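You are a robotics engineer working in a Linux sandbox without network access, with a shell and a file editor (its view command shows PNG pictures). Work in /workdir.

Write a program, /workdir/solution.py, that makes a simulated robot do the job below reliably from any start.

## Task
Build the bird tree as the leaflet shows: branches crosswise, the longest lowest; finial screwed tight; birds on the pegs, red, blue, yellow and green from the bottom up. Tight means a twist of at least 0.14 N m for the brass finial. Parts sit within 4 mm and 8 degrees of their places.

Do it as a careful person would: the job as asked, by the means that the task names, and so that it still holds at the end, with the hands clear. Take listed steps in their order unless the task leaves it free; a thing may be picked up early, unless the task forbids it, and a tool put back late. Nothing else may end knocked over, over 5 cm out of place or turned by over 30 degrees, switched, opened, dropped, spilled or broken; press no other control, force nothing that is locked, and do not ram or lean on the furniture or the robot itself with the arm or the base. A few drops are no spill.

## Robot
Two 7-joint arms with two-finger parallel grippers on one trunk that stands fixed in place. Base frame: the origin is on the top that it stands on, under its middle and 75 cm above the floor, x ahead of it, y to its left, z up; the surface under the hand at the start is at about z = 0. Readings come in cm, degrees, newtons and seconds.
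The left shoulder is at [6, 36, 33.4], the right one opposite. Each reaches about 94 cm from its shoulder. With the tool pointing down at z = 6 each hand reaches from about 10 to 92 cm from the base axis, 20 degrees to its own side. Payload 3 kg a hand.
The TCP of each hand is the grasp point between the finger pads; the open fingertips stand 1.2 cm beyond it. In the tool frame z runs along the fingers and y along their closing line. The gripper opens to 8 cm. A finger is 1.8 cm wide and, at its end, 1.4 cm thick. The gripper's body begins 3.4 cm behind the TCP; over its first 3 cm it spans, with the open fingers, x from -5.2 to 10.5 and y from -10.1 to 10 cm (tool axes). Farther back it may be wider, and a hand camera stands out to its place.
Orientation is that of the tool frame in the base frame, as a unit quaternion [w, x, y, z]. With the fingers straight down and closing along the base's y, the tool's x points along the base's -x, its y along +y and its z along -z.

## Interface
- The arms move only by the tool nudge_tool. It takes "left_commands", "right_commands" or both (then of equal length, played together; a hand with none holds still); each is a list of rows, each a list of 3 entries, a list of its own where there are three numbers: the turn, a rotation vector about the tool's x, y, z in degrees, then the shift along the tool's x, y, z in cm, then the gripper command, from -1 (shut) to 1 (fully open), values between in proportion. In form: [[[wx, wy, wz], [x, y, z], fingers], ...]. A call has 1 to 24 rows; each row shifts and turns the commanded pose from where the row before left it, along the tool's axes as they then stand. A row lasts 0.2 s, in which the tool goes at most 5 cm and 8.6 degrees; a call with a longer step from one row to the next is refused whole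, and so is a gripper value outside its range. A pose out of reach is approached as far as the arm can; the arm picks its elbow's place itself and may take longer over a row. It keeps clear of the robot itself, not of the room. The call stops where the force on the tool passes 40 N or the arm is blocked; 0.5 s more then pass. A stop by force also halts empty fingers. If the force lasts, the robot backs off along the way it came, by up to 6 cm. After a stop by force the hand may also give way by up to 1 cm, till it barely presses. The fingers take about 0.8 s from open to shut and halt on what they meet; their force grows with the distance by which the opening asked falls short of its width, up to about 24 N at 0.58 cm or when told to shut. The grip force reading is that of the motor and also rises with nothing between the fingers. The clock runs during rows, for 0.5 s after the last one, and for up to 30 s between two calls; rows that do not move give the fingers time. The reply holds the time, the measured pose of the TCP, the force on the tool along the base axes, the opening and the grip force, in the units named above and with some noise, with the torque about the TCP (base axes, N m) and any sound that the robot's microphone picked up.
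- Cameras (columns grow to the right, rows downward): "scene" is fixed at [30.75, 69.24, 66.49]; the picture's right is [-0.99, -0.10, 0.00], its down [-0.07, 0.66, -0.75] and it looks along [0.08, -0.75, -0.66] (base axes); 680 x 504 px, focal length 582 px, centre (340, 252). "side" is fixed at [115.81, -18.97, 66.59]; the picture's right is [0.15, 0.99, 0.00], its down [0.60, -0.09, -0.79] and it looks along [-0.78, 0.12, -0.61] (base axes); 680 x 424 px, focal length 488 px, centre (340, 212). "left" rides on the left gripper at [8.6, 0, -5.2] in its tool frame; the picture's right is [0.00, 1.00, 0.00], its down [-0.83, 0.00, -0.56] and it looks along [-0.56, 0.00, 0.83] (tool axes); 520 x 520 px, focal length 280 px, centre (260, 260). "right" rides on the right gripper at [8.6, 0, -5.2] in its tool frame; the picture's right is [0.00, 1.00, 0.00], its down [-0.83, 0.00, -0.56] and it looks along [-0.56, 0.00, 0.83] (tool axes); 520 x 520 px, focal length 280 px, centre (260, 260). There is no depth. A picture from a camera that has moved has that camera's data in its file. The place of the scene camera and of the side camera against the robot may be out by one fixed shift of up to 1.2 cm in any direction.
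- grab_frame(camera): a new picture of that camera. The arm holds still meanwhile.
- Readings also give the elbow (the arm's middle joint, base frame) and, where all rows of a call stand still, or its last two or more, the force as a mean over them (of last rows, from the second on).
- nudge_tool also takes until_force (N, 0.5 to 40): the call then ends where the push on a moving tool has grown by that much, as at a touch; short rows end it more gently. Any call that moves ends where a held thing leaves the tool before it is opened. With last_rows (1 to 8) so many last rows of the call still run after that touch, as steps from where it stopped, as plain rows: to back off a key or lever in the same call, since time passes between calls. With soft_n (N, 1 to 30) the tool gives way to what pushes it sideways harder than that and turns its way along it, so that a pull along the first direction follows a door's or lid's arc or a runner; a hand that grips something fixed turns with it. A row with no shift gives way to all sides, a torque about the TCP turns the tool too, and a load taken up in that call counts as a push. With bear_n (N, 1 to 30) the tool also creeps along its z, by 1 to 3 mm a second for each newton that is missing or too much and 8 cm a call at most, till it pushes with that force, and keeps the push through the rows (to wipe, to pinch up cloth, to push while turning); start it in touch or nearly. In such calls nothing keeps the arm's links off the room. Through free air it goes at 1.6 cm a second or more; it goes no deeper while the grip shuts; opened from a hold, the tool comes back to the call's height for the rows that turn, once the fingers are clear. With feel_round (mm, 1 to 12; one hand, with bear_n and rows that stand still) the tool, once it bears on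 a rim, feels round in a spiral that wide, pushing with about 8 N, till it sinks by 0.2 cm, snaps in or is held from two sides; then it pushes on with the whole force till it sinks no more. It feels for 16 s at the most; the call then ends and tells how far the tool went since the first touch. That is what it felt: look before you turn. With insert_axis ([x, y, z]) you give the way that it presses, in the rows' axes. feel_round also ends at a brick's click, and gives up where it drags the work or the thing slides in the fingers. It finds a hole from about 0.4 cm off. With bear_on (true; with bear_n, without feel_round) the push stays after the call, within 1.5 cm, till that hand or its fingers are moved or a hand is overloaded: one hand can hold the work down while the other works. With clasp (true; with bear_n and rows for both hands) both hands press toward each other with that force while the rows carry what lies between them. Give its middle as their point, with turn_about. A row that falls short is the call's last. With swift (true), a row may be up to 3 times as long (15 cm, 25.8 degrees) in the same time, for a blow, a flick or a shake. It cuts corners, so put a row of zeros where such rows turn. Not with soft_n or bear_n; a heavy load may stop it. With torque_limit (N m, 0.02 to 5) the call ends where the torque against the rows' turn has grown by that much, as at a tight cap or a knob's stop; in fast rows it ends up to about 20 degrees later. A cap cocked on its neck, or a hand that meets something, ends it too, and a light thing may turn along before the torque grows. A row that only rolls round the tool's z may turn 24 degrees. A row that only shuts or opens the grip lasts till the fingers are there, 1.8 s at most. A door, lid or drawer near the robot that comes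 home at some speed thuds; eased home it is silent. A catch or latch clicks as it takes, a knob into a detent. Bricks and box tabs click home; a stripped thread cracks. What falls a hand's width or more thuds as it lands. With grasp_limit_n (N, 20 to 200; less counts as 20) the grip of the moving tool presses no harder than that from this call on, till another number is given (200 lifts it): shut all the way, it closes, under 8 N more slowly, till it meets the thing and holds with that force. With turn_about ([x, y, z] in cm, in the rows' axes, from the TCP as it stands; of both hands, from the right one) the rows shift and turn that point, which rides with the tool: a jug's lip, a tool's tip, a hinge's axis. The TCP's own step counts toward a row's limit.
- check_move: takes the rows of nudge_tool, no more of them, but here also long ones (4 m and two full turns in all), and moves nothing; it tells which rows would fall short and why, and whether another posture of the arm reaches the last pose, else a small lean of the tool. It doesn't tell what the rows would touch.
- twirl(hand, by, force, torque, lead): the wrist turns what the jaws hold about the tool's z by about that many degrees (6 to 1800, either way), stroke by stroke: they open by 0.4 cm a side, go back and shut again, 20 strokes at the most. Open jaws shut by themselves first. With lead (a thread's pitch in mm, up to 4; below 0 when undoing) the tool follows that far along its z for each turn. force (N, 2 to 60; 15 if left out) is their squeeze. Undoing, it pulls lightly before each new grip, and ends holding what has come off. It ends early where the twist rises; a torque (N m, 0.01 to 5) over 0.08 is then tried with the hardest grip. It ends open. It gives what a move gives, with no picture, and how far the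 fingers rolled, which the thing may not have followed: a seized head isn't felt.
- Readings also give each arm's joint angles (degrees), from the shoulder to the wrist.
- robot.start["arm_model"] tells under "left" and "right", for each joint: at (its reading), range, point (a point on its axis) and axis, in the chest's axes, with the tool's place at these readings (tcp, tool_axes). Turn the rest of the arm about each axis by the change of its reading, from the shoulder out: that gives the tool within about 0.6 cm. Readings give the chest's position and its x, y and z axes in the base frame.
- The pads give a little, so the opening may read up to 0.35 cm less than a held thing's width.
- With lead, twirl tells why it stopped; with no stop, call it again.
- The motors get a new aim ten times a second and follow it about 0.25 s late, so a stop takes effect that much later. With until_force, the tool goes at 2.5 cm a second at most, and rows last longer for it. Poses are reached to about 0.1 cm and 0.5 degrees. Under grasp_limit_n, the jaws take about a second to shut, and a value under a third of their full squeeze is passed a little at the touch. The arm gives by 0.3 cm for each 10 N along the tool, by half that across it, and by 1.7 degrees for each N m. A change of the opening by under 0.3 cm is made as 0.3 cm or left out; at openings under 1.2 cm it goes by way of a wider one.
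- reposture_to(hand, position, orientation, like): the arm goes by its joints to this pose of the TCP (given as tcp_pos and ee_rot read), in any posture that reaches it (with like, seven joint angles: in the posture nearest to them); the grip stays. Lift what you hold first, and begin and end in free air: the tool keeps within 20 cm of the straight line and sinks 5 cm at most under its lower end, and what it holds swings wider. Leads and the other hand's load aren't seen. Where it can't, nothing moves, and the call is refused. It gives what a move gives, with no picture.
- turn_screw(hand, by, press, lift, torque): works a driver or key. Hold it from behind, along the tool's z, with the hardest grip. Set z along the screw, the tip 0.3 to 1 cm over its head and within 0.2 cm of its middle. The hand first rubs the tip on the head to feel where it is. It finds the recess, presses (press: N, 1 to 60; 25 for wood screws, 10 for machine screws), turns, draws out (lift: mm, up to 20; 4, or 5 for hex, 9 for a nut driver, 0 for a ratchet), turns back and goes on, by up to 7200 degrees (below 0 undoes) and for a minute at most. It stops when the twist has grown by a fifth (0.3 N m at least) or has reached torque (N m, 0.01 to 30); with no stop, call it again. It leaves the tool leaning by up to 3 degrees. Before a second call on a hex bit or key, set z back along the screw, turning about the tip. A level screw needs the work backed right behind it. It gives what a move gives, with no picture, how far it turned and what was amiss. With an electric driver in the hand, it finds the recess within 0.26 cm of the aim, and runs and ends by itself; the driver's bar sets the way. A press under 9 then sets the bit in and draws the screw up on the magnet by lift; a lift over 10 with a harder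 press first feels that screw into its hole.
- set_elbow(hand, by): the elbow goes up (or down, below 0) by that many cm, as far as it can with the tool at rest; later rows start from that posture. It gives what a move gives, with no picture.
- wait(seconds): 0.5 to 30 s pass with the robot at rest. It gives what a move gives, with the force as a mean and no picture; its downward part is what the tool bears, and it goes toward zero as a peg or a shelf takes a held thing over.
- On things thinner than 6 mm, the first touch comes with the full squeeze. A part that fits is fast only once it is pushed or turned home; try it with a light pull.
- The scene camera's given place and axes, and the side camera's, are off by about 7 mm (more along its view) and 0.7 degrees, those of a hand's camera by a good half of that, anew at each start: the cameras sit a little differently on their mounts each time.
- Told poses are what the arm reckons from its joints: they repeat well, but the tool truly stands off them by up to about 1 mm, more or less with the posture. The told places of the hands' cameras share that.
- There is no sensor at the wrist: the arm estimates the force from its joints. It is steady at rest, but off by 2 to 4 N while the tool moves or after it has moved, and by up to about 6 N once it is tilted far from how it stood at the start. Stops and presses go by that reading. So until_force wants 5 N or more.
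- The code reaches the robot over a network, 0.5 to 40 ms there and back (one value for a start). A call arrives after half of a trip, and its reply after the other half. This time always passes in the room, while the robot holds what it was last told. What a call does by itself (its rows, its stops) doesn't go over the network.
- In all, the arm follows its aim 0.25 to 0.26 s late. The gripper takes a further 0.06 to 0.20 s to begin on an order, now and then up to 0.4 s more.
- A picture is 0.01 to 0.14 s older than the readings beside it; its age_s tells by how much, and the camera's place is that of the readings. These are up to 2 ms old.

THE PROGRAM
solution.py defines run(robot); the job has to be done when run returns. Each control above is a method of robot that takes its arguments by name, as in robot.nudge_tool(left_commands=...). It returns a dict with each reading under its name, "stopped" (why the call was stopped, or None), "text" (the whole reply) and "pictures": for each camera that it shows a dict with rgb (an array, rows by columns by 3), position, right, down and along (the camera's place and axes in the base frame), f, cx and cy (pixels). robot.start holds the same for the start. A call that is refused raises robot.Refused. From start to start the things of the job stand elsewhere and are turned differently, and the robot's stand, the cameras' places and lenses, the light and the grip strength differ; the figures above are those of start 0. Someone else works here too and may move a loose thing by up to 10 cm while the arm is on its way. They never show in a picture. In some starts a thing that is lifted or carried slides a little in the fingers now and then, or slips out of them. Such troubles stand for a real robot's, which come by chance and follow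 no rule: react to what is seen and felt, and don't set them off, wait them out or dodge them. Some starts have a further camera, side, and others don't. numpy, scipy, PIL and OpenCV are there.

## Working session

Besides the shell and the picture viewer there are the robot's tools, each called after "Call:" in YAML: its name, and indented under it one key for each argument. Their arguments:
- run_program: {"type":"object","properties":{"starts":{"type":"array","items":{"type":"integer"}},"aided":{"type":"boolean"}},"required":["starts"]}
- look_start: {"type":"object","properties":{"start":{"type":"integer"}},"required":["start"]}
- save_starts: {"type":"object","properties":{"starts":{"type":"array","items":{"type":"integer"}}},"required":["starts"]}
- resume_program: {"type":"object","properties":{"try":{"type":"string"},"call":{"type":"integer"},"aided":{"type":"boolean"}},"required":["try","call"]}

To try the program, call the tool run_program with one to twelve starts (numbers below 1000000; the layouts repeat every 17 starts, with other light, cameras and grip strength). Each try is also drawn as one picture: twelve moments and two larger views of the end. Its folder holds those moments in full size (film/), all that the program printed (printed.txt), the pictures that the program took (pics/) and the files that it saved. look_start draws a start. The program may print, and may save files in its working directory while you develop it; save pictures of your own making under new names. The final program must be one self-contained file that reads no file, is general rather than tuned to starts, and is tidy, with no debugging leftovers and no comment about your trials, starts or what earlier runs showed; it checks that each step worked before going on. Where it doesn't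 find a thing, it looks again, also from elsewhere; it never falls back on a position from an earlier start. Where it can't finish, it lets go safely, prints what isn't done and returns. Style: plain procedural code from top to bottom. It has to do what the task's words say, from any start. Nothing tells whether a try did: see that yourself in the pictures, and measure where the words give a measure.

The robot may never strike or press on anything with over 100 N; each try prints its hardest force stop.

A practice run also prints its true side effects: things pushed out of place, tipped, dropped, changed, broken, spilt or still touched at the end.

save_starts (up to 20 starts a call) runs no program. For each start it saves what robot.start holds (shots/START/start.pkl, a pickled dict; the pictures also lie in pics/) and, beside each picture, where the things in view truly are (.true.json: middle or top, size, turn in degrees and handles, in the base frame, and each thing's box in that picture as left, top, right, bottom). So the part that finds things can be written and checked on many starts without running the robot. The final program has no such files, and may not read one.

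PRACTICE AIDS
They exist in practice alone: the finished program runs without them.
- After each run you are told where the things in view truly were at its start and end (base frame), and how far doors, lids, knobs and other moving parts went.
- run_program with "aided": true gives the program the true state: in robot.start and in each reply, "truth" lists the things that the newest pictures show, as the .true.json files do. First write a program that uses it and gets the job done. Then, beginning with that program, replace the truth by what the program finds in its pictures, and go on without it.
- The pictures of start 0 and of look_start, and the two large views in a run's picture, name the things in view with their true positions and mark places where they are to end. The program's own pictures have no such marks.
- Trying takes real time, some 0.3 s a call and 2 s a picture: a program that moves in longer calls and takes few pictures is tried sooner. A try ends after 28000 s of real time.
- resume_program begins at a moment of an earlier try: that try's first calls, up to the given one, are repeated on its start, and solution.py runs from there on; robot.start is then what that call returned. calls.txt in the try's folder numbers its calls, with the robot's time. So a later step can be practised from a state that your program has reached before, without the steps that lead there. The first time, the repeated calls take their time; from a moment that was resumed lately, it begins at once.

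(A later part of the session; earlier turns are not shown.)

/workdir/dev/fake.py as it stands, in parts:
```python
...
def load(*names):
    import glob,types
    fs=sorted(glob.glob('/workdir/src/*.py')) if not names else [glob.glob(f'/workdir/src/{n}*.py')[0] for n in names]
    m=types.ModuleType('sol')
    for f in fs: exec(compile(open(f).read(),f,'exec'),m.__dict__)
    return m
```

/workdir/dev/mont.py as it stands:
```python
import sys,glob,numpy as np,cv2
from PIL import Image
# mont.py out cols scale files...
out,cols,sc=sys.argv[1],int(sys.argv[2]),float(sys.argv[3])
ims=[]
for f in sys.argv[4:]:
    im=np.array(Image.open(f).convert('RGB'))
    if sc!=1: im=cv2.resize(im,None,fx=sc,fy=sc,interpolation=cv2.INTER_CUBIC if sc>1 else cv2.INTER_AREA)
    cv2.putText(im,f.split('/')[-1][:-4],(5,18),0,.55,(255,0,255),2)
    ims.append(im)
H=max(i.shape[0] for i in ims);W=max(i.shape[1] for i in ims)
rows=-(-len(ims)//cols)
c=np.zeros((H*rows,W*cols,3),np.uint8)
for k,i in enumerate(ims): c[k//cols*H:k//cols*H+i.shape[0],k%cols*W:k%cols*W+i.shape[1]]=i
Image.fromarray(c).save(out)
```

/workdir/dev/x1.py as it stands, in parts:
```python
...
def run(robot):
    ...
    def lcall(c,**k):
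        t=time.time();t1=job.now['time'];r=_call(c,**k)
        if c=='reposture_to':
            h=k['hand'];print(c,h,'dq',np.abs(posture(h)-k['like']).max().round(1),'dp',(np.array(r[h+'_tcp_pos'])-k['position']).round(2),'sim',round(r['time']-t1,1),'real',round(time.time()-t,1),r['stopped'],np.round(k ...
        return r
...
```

Call:
run_program:
  starts: [1,13]

```text
start 1: the program ran to its end; ended at 71 s after 61 calls; force stops 0; side effects: none; picture: runs/010_start1/film.png
truly, at the start (base frame, cm): square tree stem middle [41.7, -44.0, 2.5], turned -103.0 degrees; wooden spacer middle [68.6, 2.6, 1.4], turned -96.0 degrees; perching bird middle [43.0, -0.5, 3.1], turned -18.0 degrees; perching bird middle [49.2, 9.9, 3.1], turned 157.0 degrees; perching bird middle [58.6, 17.4, 3.1], turned 49.0 degrees; wooden spacer middle [58.4, 1.5, 2.8], turned -32.0 degrees; long branch middle [52.3, -41.5, 2.2], turned 90.0 degrees; perching bird middle [65.8, -1.8, 3.1], turned -89.0 degrees; longest branch middle [47.0, -47.0, 2.2], turned 90.0 degrees; wooden spacer middle [69.7, 18.1, 1.4], turned 90.0 degrees; perching bird middle [57.8, 7.7, 3.1], turned -150.0 degrees; perching bird middle [47.6, 24.8, 3.1], turned 45.0 degrees; perching bird middle [35.7, 20.1, 1.9], turned -60.0 degrees; wooden spacer middle [52.7, 19.2, 2.8], turned 35.0 degrees; shortest branch middle [63.6, -34.7, 2.2], turned 90.0 degrees; perching bird middle [69.3, -7.6, 1.9], turned -180.0 degrees
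truly, at the end (base frame, cm): square tree stem middle [41.7, -44.0, 2.5], turned -103.0 degrees; wooden spacer middle [68.6, 2.6, 1.4], turned -96.0 degrees; perching bird middle [43.0, -0.5, 3.1], turned -18.0 degrees; perching bird middle [49.2, 9.9, 3.1], turned 157.0 degrees; perching bird middle [58.6, 17.4, 3.1], turned 49.0 degrees; wooden spacer middle [58.4, 1.5, 2.8], turned -32.0 degrees; long branch middle [52.3, -41.5, 2.2], turned 90.0 degrees; perching bird middle [65.8, -1.8, 3.1], turned -89.0 degrees; longest branch middle [47.0, -47.0, 2.2], turned 90.0 degrees; wooden spacer middle [69.7, 18.1, 1.4], turned 90.0 degrees; perching bird middle [57.8, 7.7, 3.1], turned -150.0 degrees; perching bird middle [47.6, 24.8, 3.1], turned 45.0 degrees; perching bird middle [35.7, 20.1, 1.9], turned -60.0 degrees; wooden spacer middle [52.7, 19.2, 2.8], turned 35.0 degrees; shortest branch middle [63.6, -34.7, 2.2], turned 90.0 degrees; perching bird middle [69.3, -7.6, 1.9], turned -180.0 degrees
ure_to left dq 1.1 dp [-0.02  0.03 -0.02] sim 1.7 real 1.4 None [ 53.  28.  -1. 104. -23.  39.  69.]
reposture_to left dq 0.7 dp [ 0.05 -0.03  0.02] sim 2.1 real 1.8 None [ 52.  25. -10. 111.  34.  35. 108.]
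reposture_to left dq 0.4 dp [ 0.02 -0.02  0.02] sim 3.6 real 3.0 None [-10. -43.  -0. 141.  -0.  82. -10.]
reposture_to right dq 5.9 dp [-0.05  0.01 -0.03] sim 2.3 real 2.0 None [ 29.   7.   4. 134. -30.  44. -63.]
reposture_to right dq 1.1 dp [0.01 0.   0.01] sim 1.7 real 1.4 None [ 27.  22.   3. 110. -12.  66. -24.]
reposture_to right dq 2.1 dp [-0.03 -0.06  0.02] sim 2.1 real 2.2 None [ 19.  -4.   3. 154.  12.  12. -19.]
reposture_to right dq 0.5 dp [-0.02 -0.01 -0.04] sim 2.0 real 1.9 None [ 11.  19.   2. 115.  15.  62.  34.]
reposture_to right dq 0.5 dp [-0.02 -0.07 -0.02] sim 1.4 real 1.4 None [-10.  36.   4. 104.  40.  81.  33.]
reposture_to right dq 1.8 dp [-0.01  0.02  0.02] sim 2.4 real 2.5 None [ 13.  -3.   5. 152.  40.  21. 101.]
reposture_to right dq 1.6 dp [-0.01 -0.    0.  ] sim 5.5 real 5.1 None [ 12.   3.   3. 140.  30.  37. -99.]
reposture_to right dq 2.1 dp [ 0.01  0.04 -0.05] sim 1.8 real 1.6 None [  10.   14.    5.  120.   13.   59. -143.]
reposture_to right dq 0.4 dp [ 0.   -0.05  0.01] sim 3.9 real 3.2 None [-10. -43.  -0. 141.  -0.  82. -10.]
reposture_to left dq 1.9 dp [ 0.01 -0.03 -0.05] sim 2.7 real 2.1 None [ 46.  20.   6. 110. -16.  67. -30.]
reposture_to left dq 1.3 dp [ 0.03 -0.03 -0.05] sim 1.7 real 0.9 None [ 40.  33.   2.  91. -23.  62. -67.]
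reposture_to left dq 1.8 dp [-0.    0.06  0.03] sim 1.9 real 1.1 None [ 27.   7.   5. 129. -11.  63. -22.]
reposture_to left dq 1.3 dp [-0.02  0.03 -0.02] sim 1.5 real 1.0 None [ 26.  26.   1. 101. -20.  64. -53.]
reposture_to left dq 0.7 dp [-0.07  0.06 -0.01] sim 2.8 real 1.6 None [-10. -43.  -0. 141.  -0.  82. -10.]
reposture_to right dq 1.2 dp [ 0.01 -0.06 -0.02] sim 2.1 real 1.4 None [-11.   3.  -3. 134. -16.  59. -33.]
reposture_to right dq 0.3 dp [0.02 0.   0.02] sim 1.6 real 1.0 None [ -3.  25.  -4. 103. -19.  62. -56.]
reposture_to right dq 0.5 dp [-0.03  0.04 -0.02] sim 1.8 real 1.0 None [  7.   2.   1. 134.  -8.  62. -17.]
reposture_to right dq 1.1 dp [0.04 0.04 0.01] sim 1.8 real 1.7 None [ 11.  27.  -1.  99. -16.  68. -42.]
reposture_to right dq 2.5 dp [-0.04  0.02  0.05] sim 1.7 real 1.5 None [ 29.   8.   5. 126. -10.  64. -20.]
reposture_to right dq 0.3 dp [-0.01 -0.03 -0.08] sim 1.6 real 1.6 None [ 27.  28.   1.  98. -20.  65. -52.]
real 82.11948561668396 sim 70.9

start 13: the program ran to its end; ended at 77 s after 61 calls; force stops 0; side effects: none; picture: runs/010_start13/film.png
truly, at the start (base frame, cm): square tree stem middle [53.5, -29.9, 2.5], turned -48.0 degrees; wooden spacer middle [36.8, 26.0, 1.6], turned -114.0 degrees; perching bird middle [34.0, 11.2, 3.1], turned -126.0 degrees; perching bird middle [24.0, 14.1, 3.1], turned 35.0 degrees; perching bird middle [12.3, 22.5, 3.1], turned -37.0 degrees; wooden spacer middle [47.0, 15.3, 1.4], turned 133.0 degrees; long branch middle [47.7, -15.6, 2.2], turned -133.0 degrees; perching bird middle [28.9, 7.6, 3.1], turned 146.0 degrees; longest branch middle [59.4, -28.3, 2.2], turned 135.0 degrees; wooden spacer middle [25.0, 20.1, 2.8], turned 29.0 degrees; perching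 bird middle [40.7, 20.0, 1.9], turned 18.0 degrees; perching bird middle [16.6, 17.4, 3.1], turned -155.0 degrees; perching bird middle [17.0, 9.3, 3.1], turned 124.0 degrees; wooden spacer middle [26.0, 36.3, 1.6], turned -34.0 degrees; shortest branch middle [66.4, -5.2, 1.8], turned 83.0 degrees; perching bird middle [19.3, -4.4, 1.4], turned -43.0 degrees
truly, at the end (base frame, cm): square tree stem middle [53.5, -29.9, 2.5], turned -48.0 degrees; wooden spacer middle [36.8, 26.0, 1.6], turned -114.0 degrees; perching bird middle [34.0, 11.2, 3.1], turned -126.0 degrees; perching bird middle [24.0, 14.1, 3.1], turned 35.0 degrees; perching bird middle [12.3, 22.5, 3.1], turned -37.0 degrees; wooden spacer middle [47.0, 15.3, 1.4], turned 133.0 degrees; long branch middle [47.7, -15.6, 2.2], turned -133.0 degrees; perching bird middle [28.9, 7.6, 3.1], turned 146.0 degrees; longest branch middle [59.4, -28.3, 2.2], turned 135.0 degrees; wooden spacer middle [25.0, 20.1, 2.8], turned 29.0 degrees; perching bird middle [40.7, 20.0, 1.9], turned 18.0 degrees; perching bird middle [16.6, 17.4, 3.1], turned -155.0 degrees; perching bird middle [17.0, 9.3, 3.1], turned 124.0 degrees; wooden spacer middle [26.0, 36.3, 1.6], turned -34.0 degrees; shortest branch middle [66.4, -5.2, 1.8], turned 83.0 degrees; perching bird middle [19.3, -4.4, 1.4], turned -43.0 degrees
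dq 3.2 dp [-0.01  0.02 -0.02] sim 5.4 real 4.6 None [  31.    8.    9.  132.   26.   40. -101.]
reposture_to left dq 1.4 dp [ 0.02  0.   -0.03] sim 1.8 real 1.5 None [  31.   20.   10.  112.    9.   62. -144.]
reposture_to left dq 0.3 dp [-0.01 -0.01  0.04] sim 3.9 real 3.4 None [-10. -43.  -0. 141.  -0.  82. -10.]
reposture_to right dq 1.4 dp [ 0.01  0.08 -0.04] sim 2.5 real 2.3 None [ 45.  18.   6. 116. -16.  63. -30.]
reposture_to right dq 2.1 dp [-0.03  0.02  0.04] sim 1.8 real 1.7 None [ 67.  20.   7. 132. -63.  67. -29.]
reposture_to right dq 0.5 dp [-0.01 -0.06 -0.02] sim 2.5 real 2.4 None [ 29.  19.   5. 114.  11.  64.  28.]
reposture_to right dq 0.3 dp [0.02 0.01 0.03] sim 1.5 real 1.6 None [10. 41.  7. 96. 32. 87. 32.]
reposture_to right dq 0.2 dp [ 0.01 -0.01 -0.06] sim 2.3 real 2.3 None [ 29.  -3.   6. 150.  40.  27.  90.]
reposture_to right dq 0.7 dp [-0.01  0.01 -0.02] sim 3.8 real 3.6 None [ 37.  -5.   6. 154.  24.  14. -40.]
reposture_to right dq 6.6 dp [ 0.02 -0.02 -0.01] sim 2.3 real 2.4 None [  27.    3.    6.  139.   28.   41. -108.]
reposture_to right dq 4.6 dp [ 0.05 -0.01 -0.04] sim 1.8 real 1.7 None [  28.   14.    8.  120.   10.   61. -150.]
reposture_to right dq 0.4 dp [-0.03  0.01  0.  ] sim 4.0 real 3.5 None [-10. -43.  -0. 141.  -0.  82. -10.]
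reposture_to left dq 1.5 dp [-0.04 -0.04  0.02] sim 2.9 real 2.4 None [ 56.  27.   7.  98. -13.  73. -22.]
reposture_to left dq 1.1 dp [-0.07 -0.1   0.03] sim 2.0 real 1.2 None [ 40.  22.   4. 106. -17.  67. -37.]
reposture_to left dq 0.6 dp [ 0.05 -0.07  0.  ] sim 3.3 real 2.0 None [-10. -43.  -0. 141.  -0.  82. -10.]
reposture_to right dq 1.3 dp [-0.02  0.02  0.09] sim 3.4 real 2.1 None [ 11.  24.  -1. 104. -16.  66. -41.]
reposture_to right dq 1.2 dp [-0.07  0.    0.03] sim 1.8 real 1.2 None [ 23.  47.  -2.  67. -18.  75. -63.]
reposture_to right dq 0.4 dp [-0.    0.01  0.06] sim 3.0 real 2.0 None [ 18.  15.   2. 116.  -4.  68.  -7.]
reposture_to right dq 1.0 dp [ 0.03  0.06 -0.01] sim 1.7 real 1.1 None [ 34.  36.   1.  85. -18.  72. -47.]
reposture_to right dq 1.6 dp [-0.07  0.04  0.03] sim 1.9 real 1.6 None [ 60.  11.  11. 123.  -9.  66. -14.]
reposture_to right dq 3.2 dp [ 0.05  0.06 -0.03] sim 1.9 real 1.8 None [ 63.  24.   7. 106. -27.  57. -64.]
reposture_to right dq 2.9 dp [0.07 0.05 0.02] sim 3.7 real 2.9 None [ 61.  11.  12. 125.  21.  52.  59.]
reposture_to right dq 0.5 dp [ 0.06  0.02 -0.04] sim 1.5 real 1.3 None [56. 30.  9. 97. 19. 53. 83.]
real 87.51902318000793 sim 77.2
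```

```bash
cd /workdir; ls runs/010_start1/pics | grep png | tr '\n' ' '; python dev/mont.py dev/o.png 5 0.62 $(ls runs/010_start1/pics/*.png | tail -26 | sed -n '1,5p;17,26p'); ls -la runs/010_start1/data.pkl; df -h /workdir | tail -1
```

```text
000_left.png 000_right.png 000_scene.png 000_side.png 003_scene.png 004_right.png 005_left.png 006_side.png 008_left.png 010_left.png 013_left.png 015_left.png 018_left.png 020_left.png 022_left.png 025_left.png 029_right.png 031_right.png 033_right.png 036_right.png 038_right.png 040_right.png 043_right.png 045_right.png 049_left.png 051_left.png 054_left.png 056_left.png 060_right.png 062_right.png 064_right.png 067_right.png 069_right.png 071_right.png -rw-r--r-- 1 agent agent 57430552 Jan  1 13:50 runs/010_start1/data.pkl
/dev/vda        252G  1.9G   80G   3% /
```

View /workdir/dev/o.png

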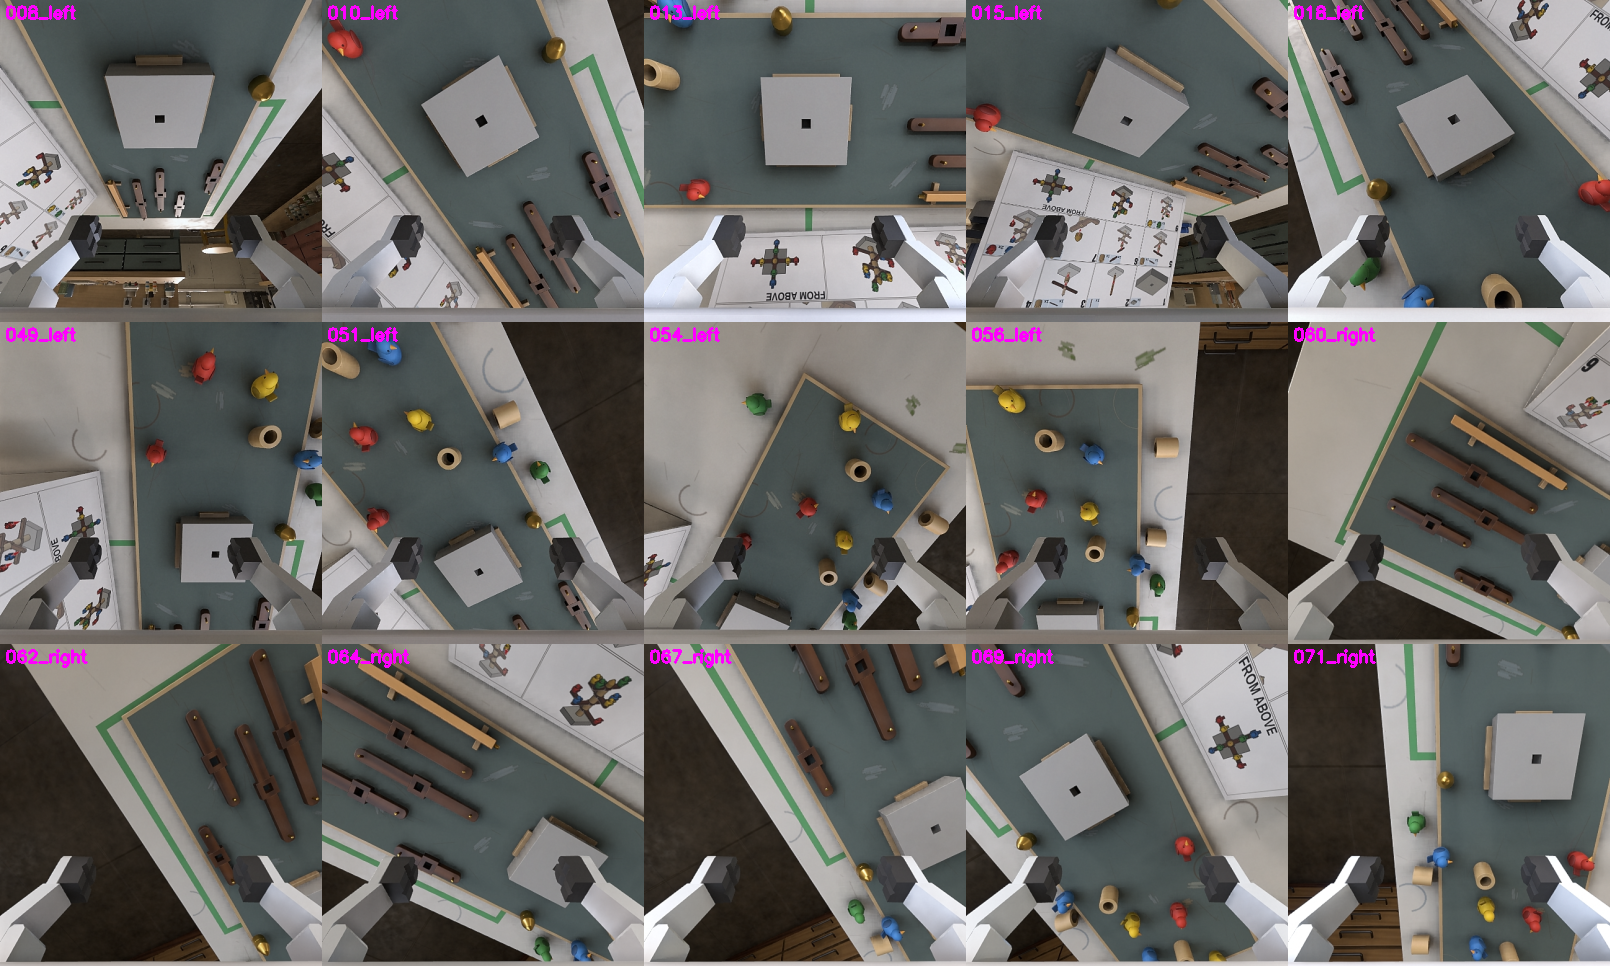

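```bash
cd /workdir; sed -i "s/        if c=='reposture_to':/        if c=='reposture_to' and (r['stopped'] or np.abs(posture(k['hand'])-k['like']).max()>10):/" dev/x1.py; cat src/*.py dev/x1.py > solution.py
```

```text
(no output)
```

Call:
run_program:
  starts: [0,4,7,10,11,12]

```text
start 0: the program ran to its end; ended at 78 s after 61 calls; force stops 0; side effects: none; picture: runs/011_start0/film.png
truly, at the start (base frame, cm): square tree stem middle [53.5, -29.9, 2.5], turned -32.0 degrees; wooden spacer middle [48.6, 14.7, 1.4], turned -45.0 degrees; perching bird middle [26.1, 0.2, 3.1], turned 110.0 degrees; perching bird middle [22.8, 14.8, 3.1], turned 160.0 degrees; perching bird middle [9.6, 15.9, 3.1], turned 112.0 degrees; wooden spacer middle [33.2, 20.4, 2.8], turned -52.0 degrees; long branch middle [59.3, -20.7, 2.2], turned 135.0 degrees; perching bird middle [24.4, 5.9, 3.1], turned 134.0 degrees; longest branch middle [59.4, -28.3, 2.2], turned 135.0 degrees; wooden spacer middle [18.2, 25.0, 2.8], turned 161.0 degrees; perching bird middle [33.9, 12.1, 3.1], turned 51.0 degrees; perching bird middle [5.7, 11.4, 1.9], turned -58.0 degrees; perching bird middle [17.0, 9.3, 3.1], turned 124.0 degrees; wooden spacer middle [25.4, 31.3, 2.8], turned 140.0 degrees; shortest branch middle [58.2, 2.7, 1.0], turned 128.0 degrees; perching bird middle [31.8, 6.1, 3.1], turned 74.0 degrees
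truly, at the end (base frame, cm): square tree stem middle [53.5, -29.9, 2.5], turned -32.0 degrees; wooden spacer middle [48.6, 14.7, 1.4], turned -45.0 degrees; perching bird middle [26.1, 0.2, 3.1], turned 110.0 degrees; perching bird middle [22.8, 14.8, 3.1], turned 160.0 degrees; perching bird middle [9.6, 15.9, 3.1], turned 112.0 degrees; wooden spacer middle [33.2, 20.4, 2.8], turned -52.0 degrees; long branch middle [59.3, -20.7, 2.2], turned 135.0 degrees; perching bird middle [24.4, 5.9, 3.1], turned 134.0 degrees; longest branch middle [59.4, -28.3, 2.2], turned 135.0 degrees; wooden spacer middle [18.2, 25.0, 2.8], turned 161.0 degrees; perching bird middle [33.9, 12.1, 3.1], turned 51.0 degrees; perching bird middle [5.7, 11.4, 1.9], turned -58.0 degrees; perching bird middle [17.0, 9.3, 3.1], turned 124.0 degrees; wooden spacer middle [25.4, 31.3, 2.8], turned 140.0 degrees; shortest branch middle [58.2, 2.7, 1.0], turned 128.0 degrees; perching bird middle [31.8, 6.1, 3.1], turned 74.0 degrees
real 75.41037034988403 sim 78.3

start 4: the program ran to its end; ended at 72 s after 61 calls; force stops 0; side effects: none; picture: runs/011_start4/film.png
truly, at the start (base frame, cm): square tree stem middle [41.7, -44.0, 2.5], turned -83.0 degrees; wooden spacer middle [69.2, -9.5, 1.6], turned -99.0 degrees; perching bird middle [50.2, -1.1, 3.1], turned 39.0 degrees; perching bird middle [51.6, 9.3, 3.1], turned 115.0 degrees; perching bird middle [39.8, 15.0, 3.1], turned 39.0 degrees; wooden spacer middle [64.4, 5.1, 2.8], turned 4.0 degrees; long branch middle [52.3, -41.5, 2.2], turned 90.0 degrees; perching bird middle [55.9, 3.4, 3.1], turned 133.0 degrees; longest branch middle [47.0, -47.0, 2.2], turned 90.0 degrees; wooden spacer middle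 [68.1, 11.3, 1.6], turned 130.0 degrees; perching bird middle [41.9, 0.6, 3.1], turned 133.0 degrees; perching bird middle [57.9, 21.1, 3.1], turned 81.0 degrees; perching bird middle [34.2, 10.9, 1.9], turned -139.0 degrees; wooden spacer middle [49.1, 22.6, 2.8], turned 157.0 degrees; shortest branch middle [68.7, -23.0, 1.0], turned -100.0 degrees; perching bird middle [60.7, -2.6, 3.1], turned -31.0 degrees
truly, at the end (base frame, cm): square tree stem middle [41.7, -44.0, 2.5], turned -83.0 degrees; wooden spacer middle [69.2, -9.5, 1.6], turned -99.0 degrees; perching bird middle [50.2, -1.1, 3.1], turned 39.0 degrees; perching bird middle [51.6, 9.3, 3.1], turned 115.0 degrees; perching bird middle [39.8, 15.0, 3.1], turned 39.0 degrees; wooden spacer middle [64.4, 5.1, 2.8], turned 4.0 degrees; long branch middle [52.3, -41.5, 2.2], turned 90.0 degrees; perching bird middle [55.9, 3.4, 3.1], turned 133.0 degrees; longest branch middle [47.0, -47.0, 2.2], turned 90.0 degrees; wooden spacer middle [68.1, 11.3, 1.6], turned 130.0 degrees; perching bird middle [41.9, 0.6, 3.1], turned 133.0 degrees; perching bird middle [57.9, 21.1, 3.1], turned 81.0 degrees; perching bird middle [34.2, 10.9, 1.9], turned -139.0 degrees; wooden spacer middle [49.1, 22.6, 2.8], turned 157.0 degrees; shortest branch middle [68.7, -23.0, 1.0], turned -100.0 degrees; perching bird middle [60.7, -2.6, 3.1], turned -31.0 degrees
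real 70.89561605453491 sim 72.0

start 7: the program ran to its end; ended at 72 s after 61 calls; force stops 0; side effects: none; picture: runs/011_start7/film.png
truly, at the start (base frame, cm): square tree stem middle [41.7, -44.0, 2.5], turned -95.0 degrees; wooden spacer middle [60.4, 4.8, 2.8], turned 113.0 degrees; perching bird middle [69.4, 7.0, 1.9], turned -51.0 degrees; perching bird middle [49.6, 9.0, 3.1], turned -99.0 degrees; perching bird middle [64.3, 23.3, 3.1], turned 165.0 degrees; wooden spacer middle [69.3, -10.0, 1.6], turned 86.0 degrees; long branch middle [52.3, -41.5, 2.2], turned 90.0 degrees; perching bird middle [60.6, -0.6, 3.1], turned -130.0 degrees; longest branch middle [47.0, -47.0, 2.2], turned 90.0 degrees; wooden spacer middle [55.1, 21.9, 2.8], turned -160.0 degrees; perching bird middle [36.7, 4.5, 1.9], turned 168.0 degrees; perching bird middle [57.4, 11.6, 3.1], turned 61.0 degrees; perching bird middle [34.0, 8.1, 1.7], turned -64.0 degrees; wooden spacer middle [44.3, 23.1, 2.8], turned 105.0 degrees; shortest branch middle [68.5, -37.9, 1.6], turned -64.0 degrees; perching bird middle [51.8, -3.1, 3.1], turned 29.0 degrees
truly, at the end (base frame, cm): square tree stem middle [41.7, -44.0, 2.5], turned -95.0 degrees; wooden spacer middle [60.4, 4.8, 2.8], turned 113.0 degrees; perching bird middle [69.4, 7.0, 1.9], turned -51.0 degrees; perching bird middle [49.6, 9.0, 3.1], turned -99.0 degrees; perching bird middle [64.3, 23.3, 3.1], turned 165.0 degrees; wooden spacer middle [69.3, -10.0, 1.6], turned 86.0 degrees; long branch middle [52.3, -41.5, 2.2], turned 90.0 degrees; perching bird middle [60.6, -0.6, 3.1], turned -130.0 degrees; longest branch middle [47.0, -47.0, 2.2], turned 90.0 degrees; wooden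 spacer middle [55.1, 21.9, 2.8], turned -160.0 degrees; perching bird middle [36.7, 4.5, 1.9], turned 168.0 degrees; perching bird middle [57.4, 11.6, 3.1], turned 61.0 degrees; perching bird middle [34.0, 8.1, 1.7], turned -64.0 degrees; wooden spacer middle [44.3, 23.1, 2.8], turned 105.0 degrees; shortest branch middle [68.5, -37.9, 1.6], turned -64.0 degrees; perching bird middle [51.8, -3.1, 3.1], turned 29.0 degrees
real 70.43427801132202 sim 72.1

start 10: the program ran to its end; ended at 69 s after 61 calls; force stops 0; side effects: none; picture: runs/011_start10/film.png
truly, at the start (base frame, cm): square tree stem middle [41.7, -44.0, 2.5], turned -93.0 degrees; wooden spacer middle [69.8, 5.1, 1.4], turned -79.0 degrees; perching bird middle [62.0, -1.0, 3.1], turned -25.0 degrees; perching bird middle [35.3, 17.8, 1.9], turned -65.0 degrees; perching bird middle [60.8, 12.2, 3.1], turned -146.0 degrees; wooden spacer middle [62.9, -12.5, 2.8], turned 11.0 degrees; long branch middle [52.3, -41.5, 2.2], turned 90.0 degrees; perching bird middle [47.1, 3.6, 3.1], turned 90.0 degrees; longest branch middle [47.0, -47.0, 2.2], turned 90.0 degrees; wooden spacer middle [67.5, 17.3, 1.6], turned -94.0 degrees; perching bird middle [70.2, 10.0, 1.1], turned -132.0 degrees; perching bird middle [54.3, 19.3, 3.1], turned -148.0 degrees; perching bird middle [49.9, 10.7, 3.1], turned 2.0 degrees; wooden spacer middle [46.9, 24.8, 2.8], turned 108.0 degrees; shortest branch middle [67.7, -45.1, 1.4], turned -91.0 degrees; perching bird middle [69.5, -4.8, 1.9], turned 65.0 degrees
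truly, at the end (base frame, cm): square tree stem middle [41.7, -44.0, 2.5], turned -93.0 degrees; wooden spacer middle [69.8, 5.1, 1.4], turned -79.0 degrees; perching bird middle [62.0, -1.0, 3.1], turned -25.0 degrees; perching bird middle [35.3, 17.8, 1.9], turned -65.0 degrees; perching bird middle [60.8, 12.2, 3.1], turned -146.0 degrees; wooden spacer middle [62.9, -12.5, 2.8], turned 11.0 degrees; long branch middle [52.3, -41.5, 2.2], turned 90.0 degrees; perching bird middle [47.1, 3.6, 3.1], turned 90.0 degrees; longest branch middle [47.0, -47.0, 2.2], turned 90.0 degrees; wooden spacer middle [67.5, 17.3, 1.6], turned -94.0 degrees; perching bird middle [70.2, 10.0, 1.1], turned -132.0 degrees; perching bird middle [54.3, 19.3, 3.1], turned -148.0 degrees; perching bird middle [49.9, 10.7, 3.1], turned 2.0 degrees; wooden spacer middle [46.9, 24.8, 2.8], turned 108.0 degrees; shortest branch middle [67.7, -45.1, 1.4], turned -91.0 degrees; perching bird middle [69.5, -4.8, 1.9], turned 65.0 degrees
real 68.58137345314026 sim 69.3

start 11: the program ran to its end; ended at 76 s after 62 calls; force stops 0; side effects: none; picture: runs/011_start11/film.png
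truly, at the start (base frame, cm): square tree stem middle [41.7, -44.0, 2.5], turned -99.0 degrees; wooden spacer middle [67.7, 8.9, 1.4], turned -86.0 degrees; perching bird middle [43.6, -3.3, 3.1], turned 65.0 degrees; perching bird middle [51.6, 9.3, 3.1], turned 115.0 degrees; perching bird middle [65.8, 14.5, 3.1], turned -34.0 degrees; wooden spacer middle [36.2, 3.4, 2.0], turned 85.0 degrees; long branch middle [52.3, -41.5, 2.2], turned 90.0 degrees; perching bird middle [61.8, -6.7, 3.1], turned -5.0 degrees; longest branch middle [47.0, -47.0, 2.2], turned 90.0 degrees; wooden spacer middle [64.0, 23.3, 2.8], turned 151.0 degrees; perching bird middle [62.9, 1.4, 3.1], turned 24.0 degrees; perching bird middle [42.9, 25.6, 3.1], turned -69.0 degrees; perching bird middle [35.6, 12.4, 1.9], turned -84.0 degrees; wooden spacer middle [45.7, 19.2, 2.8], turned -6.0 degrees; shortest branch middle [33.9, -50.0, 1.0], turned 127.0 degrees; perching bird middle [52.0, 2.0, 3.1], turned 102.0 degrees
truly, at the end (base frame, cm): square tree stem middle [41.7, -44.0, 2.5], turned -99.0 degrees; wooden spacer middle [67.7, 8.9, 1.4], turned -86.0 degrees; perching bird middle [43.6, -3.3, 3.1], turned 65.0 degrees; perching bird middle [51.6, 9.3, 3.1], turned 115.0 degrees; perching bird middle [65.8, 14.5, 3.1], turned -34.0 degrees; wooden spacer middle [36.2, 3.4, 2.0], turned 85.0 degrees; long branch middle [52.3, -41.5, 2.2], turned 90.0 degrees; perching bird middle [61.8, -6.7, 3.1], turned -5.0 degrees; longest branch middle [47.0, -47.0, 2.2], turned 90.0 degrees; wooden spacer middle [64.0, 23.3, 2.8], turned 151.0 degrees; perching bird middle [62.9, 1.4, 3.1], turned 24.0 degrees; perching bird middle [42.9, 25.6, 3.1], turned -69.0 degrees; perching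 bird middle [35.6, 12.4, 1.9], turned -84.0 degrees; wooden spacer middle [45.7, 19.2, 2.8], turned -6.0 degrees; shortest branch middle [33.9, -50.0, 1.0], turned 127.0 degrees; perching bird middle [52.0, 2.0, 3.1], turned 102.0 degrees
real 72.63873934745789 sim 76.0

start 12: the program ran to its end; ended at 73 s after 61 calls; force stops 0; side effects: none; picture: runs/011_start12/film.png
truly, at the start (base frame, cm): square tree stem middle [41.7, -44.0, 2.5], turned -66.0 degrees; wooden spacer middle [63.3, -12.4, 2.8], turned -69.0 degrees; perching bird middle [49.4, 5.5, 3.1], turned -24.0 degrees; perching bird middle [48.3, 26.5, 3.1], turned -54.0 degrees; perching bird middle [40.9, 23.3, 3.1], turned 91.0 degrees; wooden spacer middle [70.1, -10.0, 1.6], turned 131.0 degrees; long branch middle [52.3, -41.5, 2.2], turned 90.0 degrees; perching bird middle [67.7, 3.8, 1.9], turned -16.0 degrees; longest branch middle [47.0, -47.0, 2.2], turned 90.0 degrees; wooden spacer middle [57.4, 22.5, 2.8], turned -102.0 degrees; perching bird middle [70.3, -1.1, 1.1], turned -134.0 degrees; perching bird middle [40.9, 17.2, 3.1], turned -169.0 degrees; perching bird middle [39.4, 10.6, 3.1], turned -29.0 degrees; wooden spacer middle [68.3, 20.2, 1.6], turned -84.0 degrees; shortest branch middle [64.8, -44.4, 2.2], turned -109.0 degrees; perching bird middle [51.8, -3.1, 3.1], turned 29.0 degrees
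truly, at the end (base frame, cm): square tree stem middle [41.7, -44.0, 2.5], turned -66.0 degrees; wooden spacer middle [63.3, -12.4, 2.8], turned -69.0 degrees; perching bird middle [49.4, 5.5, 3.1], turned -24.0 degrees; perching bird middle [48.3, 26.5, 3.1], turned -54.0 degrees; perching bird middle [40.9, 23.3, 3.1], turned 91.0 degrees; wooden spacer middle [70.1, -10.0, 1.6], turned 131.0 degrees; long branch middle [52.3, -41.5, 2.2], turned 90.0 degrees; perching bird middle [67.7, 3.8, 1.9], turned -16.0 degrees; longest branch middle [47.0, -47.0, 2.2], turned 90.0 degrees; wooden spacer middle [57.4, 22.5, 2.8], turned -102.0 degrees; perching bird middle [70.3, -1.1, 1.1], turned -134.0 degrees; perching bird middle [40.9, 17.2, 3.1], turned -169.0 degrees; perching bird middle [39.4, 10.6, 3.1], turned -29.0 degrees; wooden spacer middle [68.3, 20.2, 1.6], turned -84.0 degrees; shortest branch middle [64.8, -44.4, 2.2], turned -109.0 degrees; perching bird middle [51.8, -3.1, 3.1], turned 29.0 degrees
real 71.55140399932861 sim 73.1
```

```bash
cd /workdir; cat > dev/t.py <<'E'
import pickle,numpy as np,cv2
from PIL import Image
L=pickle.load(open('runs/005_start1/log.pkl','rb'))
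print([(i,t,c) for i,(t,c,r) in enumerate(L)])
P={'bird':(49.2,9.9,3.1),'finial':(64.78,-14.07,2.6),'spacer':(58.4,1.5,2.8)}
o=[]
for t,c,r in L:
    if t in('bird','finial'):
        p=r['pictures'][c];C=np.stack([p['right'],p['down'],p['along']],1)
        cal=np.load(f'dev/cal_{c}.npy')
        d=(np.array(P[t])-p['position'])@C-cal[:3];x=d[:2]/d[2]*280+260
        w=int(2.7/d[2]*280)
        im=cv2.getRectSubPix(p['rgb'],(2*w,2*w),tuple(x));im=(255*(im/255.)**.75).astype(np.uint8)
        o.append(cv2.resize(im,(320,320),interpolation=cv2.INTER_CUBIC))
while len(o)%5:o.append(o[0]*0)
Image.fromarray(np.vstack([np.hstack(o[i:i+5]) for i in range(0,len(o),5)])).save('dev/o.png')
E
python dev/t.py
```

```text
[(0, 'base', 'left'), (1, 'base', 'left'), (2, 'base', 'left'), (3, 'base', 'left'), (4, 'base', 'left'), (5, 'base', 'left'), (6, 'base', 'left'), (7, 'base', 'left'), (8, 'fingers', 'left'), (9, 'fingers', 'left'), (10, 'fingers', 'left'), (11, 'fingers', 'left'), (12, 'fingers', 'left'), (13, 'bird', 'left'), (14, 'bird', 'left'), (15, 'bird', 'left'), (16, 'bird', 'left'), (17, 'bird', 'left'), (18, 'bird', 'left'), (19, 'bird', 'left'), (20, 'spacer', 'left'), (21, 'spacer', 'left'), (22, 'spacer', 'left'), (23, 'spacer', 'left'), (24, 'spacer', 'left'), (25, 'spacer', 'left'), (26, 'spacer', 'left'), (27, 'finial', 'left'), (28, 'finial', 'left'), (29, 'finial', 'left'), (30, 'finial', 'left'), (31, 'finial', 'left'), (32, 'finial', 'left'), (33, 'finial', 'left'), (34, 'base', 'right'), (35, 'base', 'right'), (36, 'base', 'right'), (37, 'base', 'right'), (38, 'base', 'right'), (39, 'base', 'right'), (40, 'base', 'right'), (41, 'base', 'right'), (42, 'parts', 'right'), (43, 'parts', 'right'), (44, 'parts', 'right'), (45, 'parts', 'right'), (46, 'parts', 'right'),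 (47, 'parts', 'right'), (48, 'parts', 'right'), (49, 'parts', 'right'), (50, 'parts', 'right'), (51, '', 'scene'), (52, '', 'side')]
```

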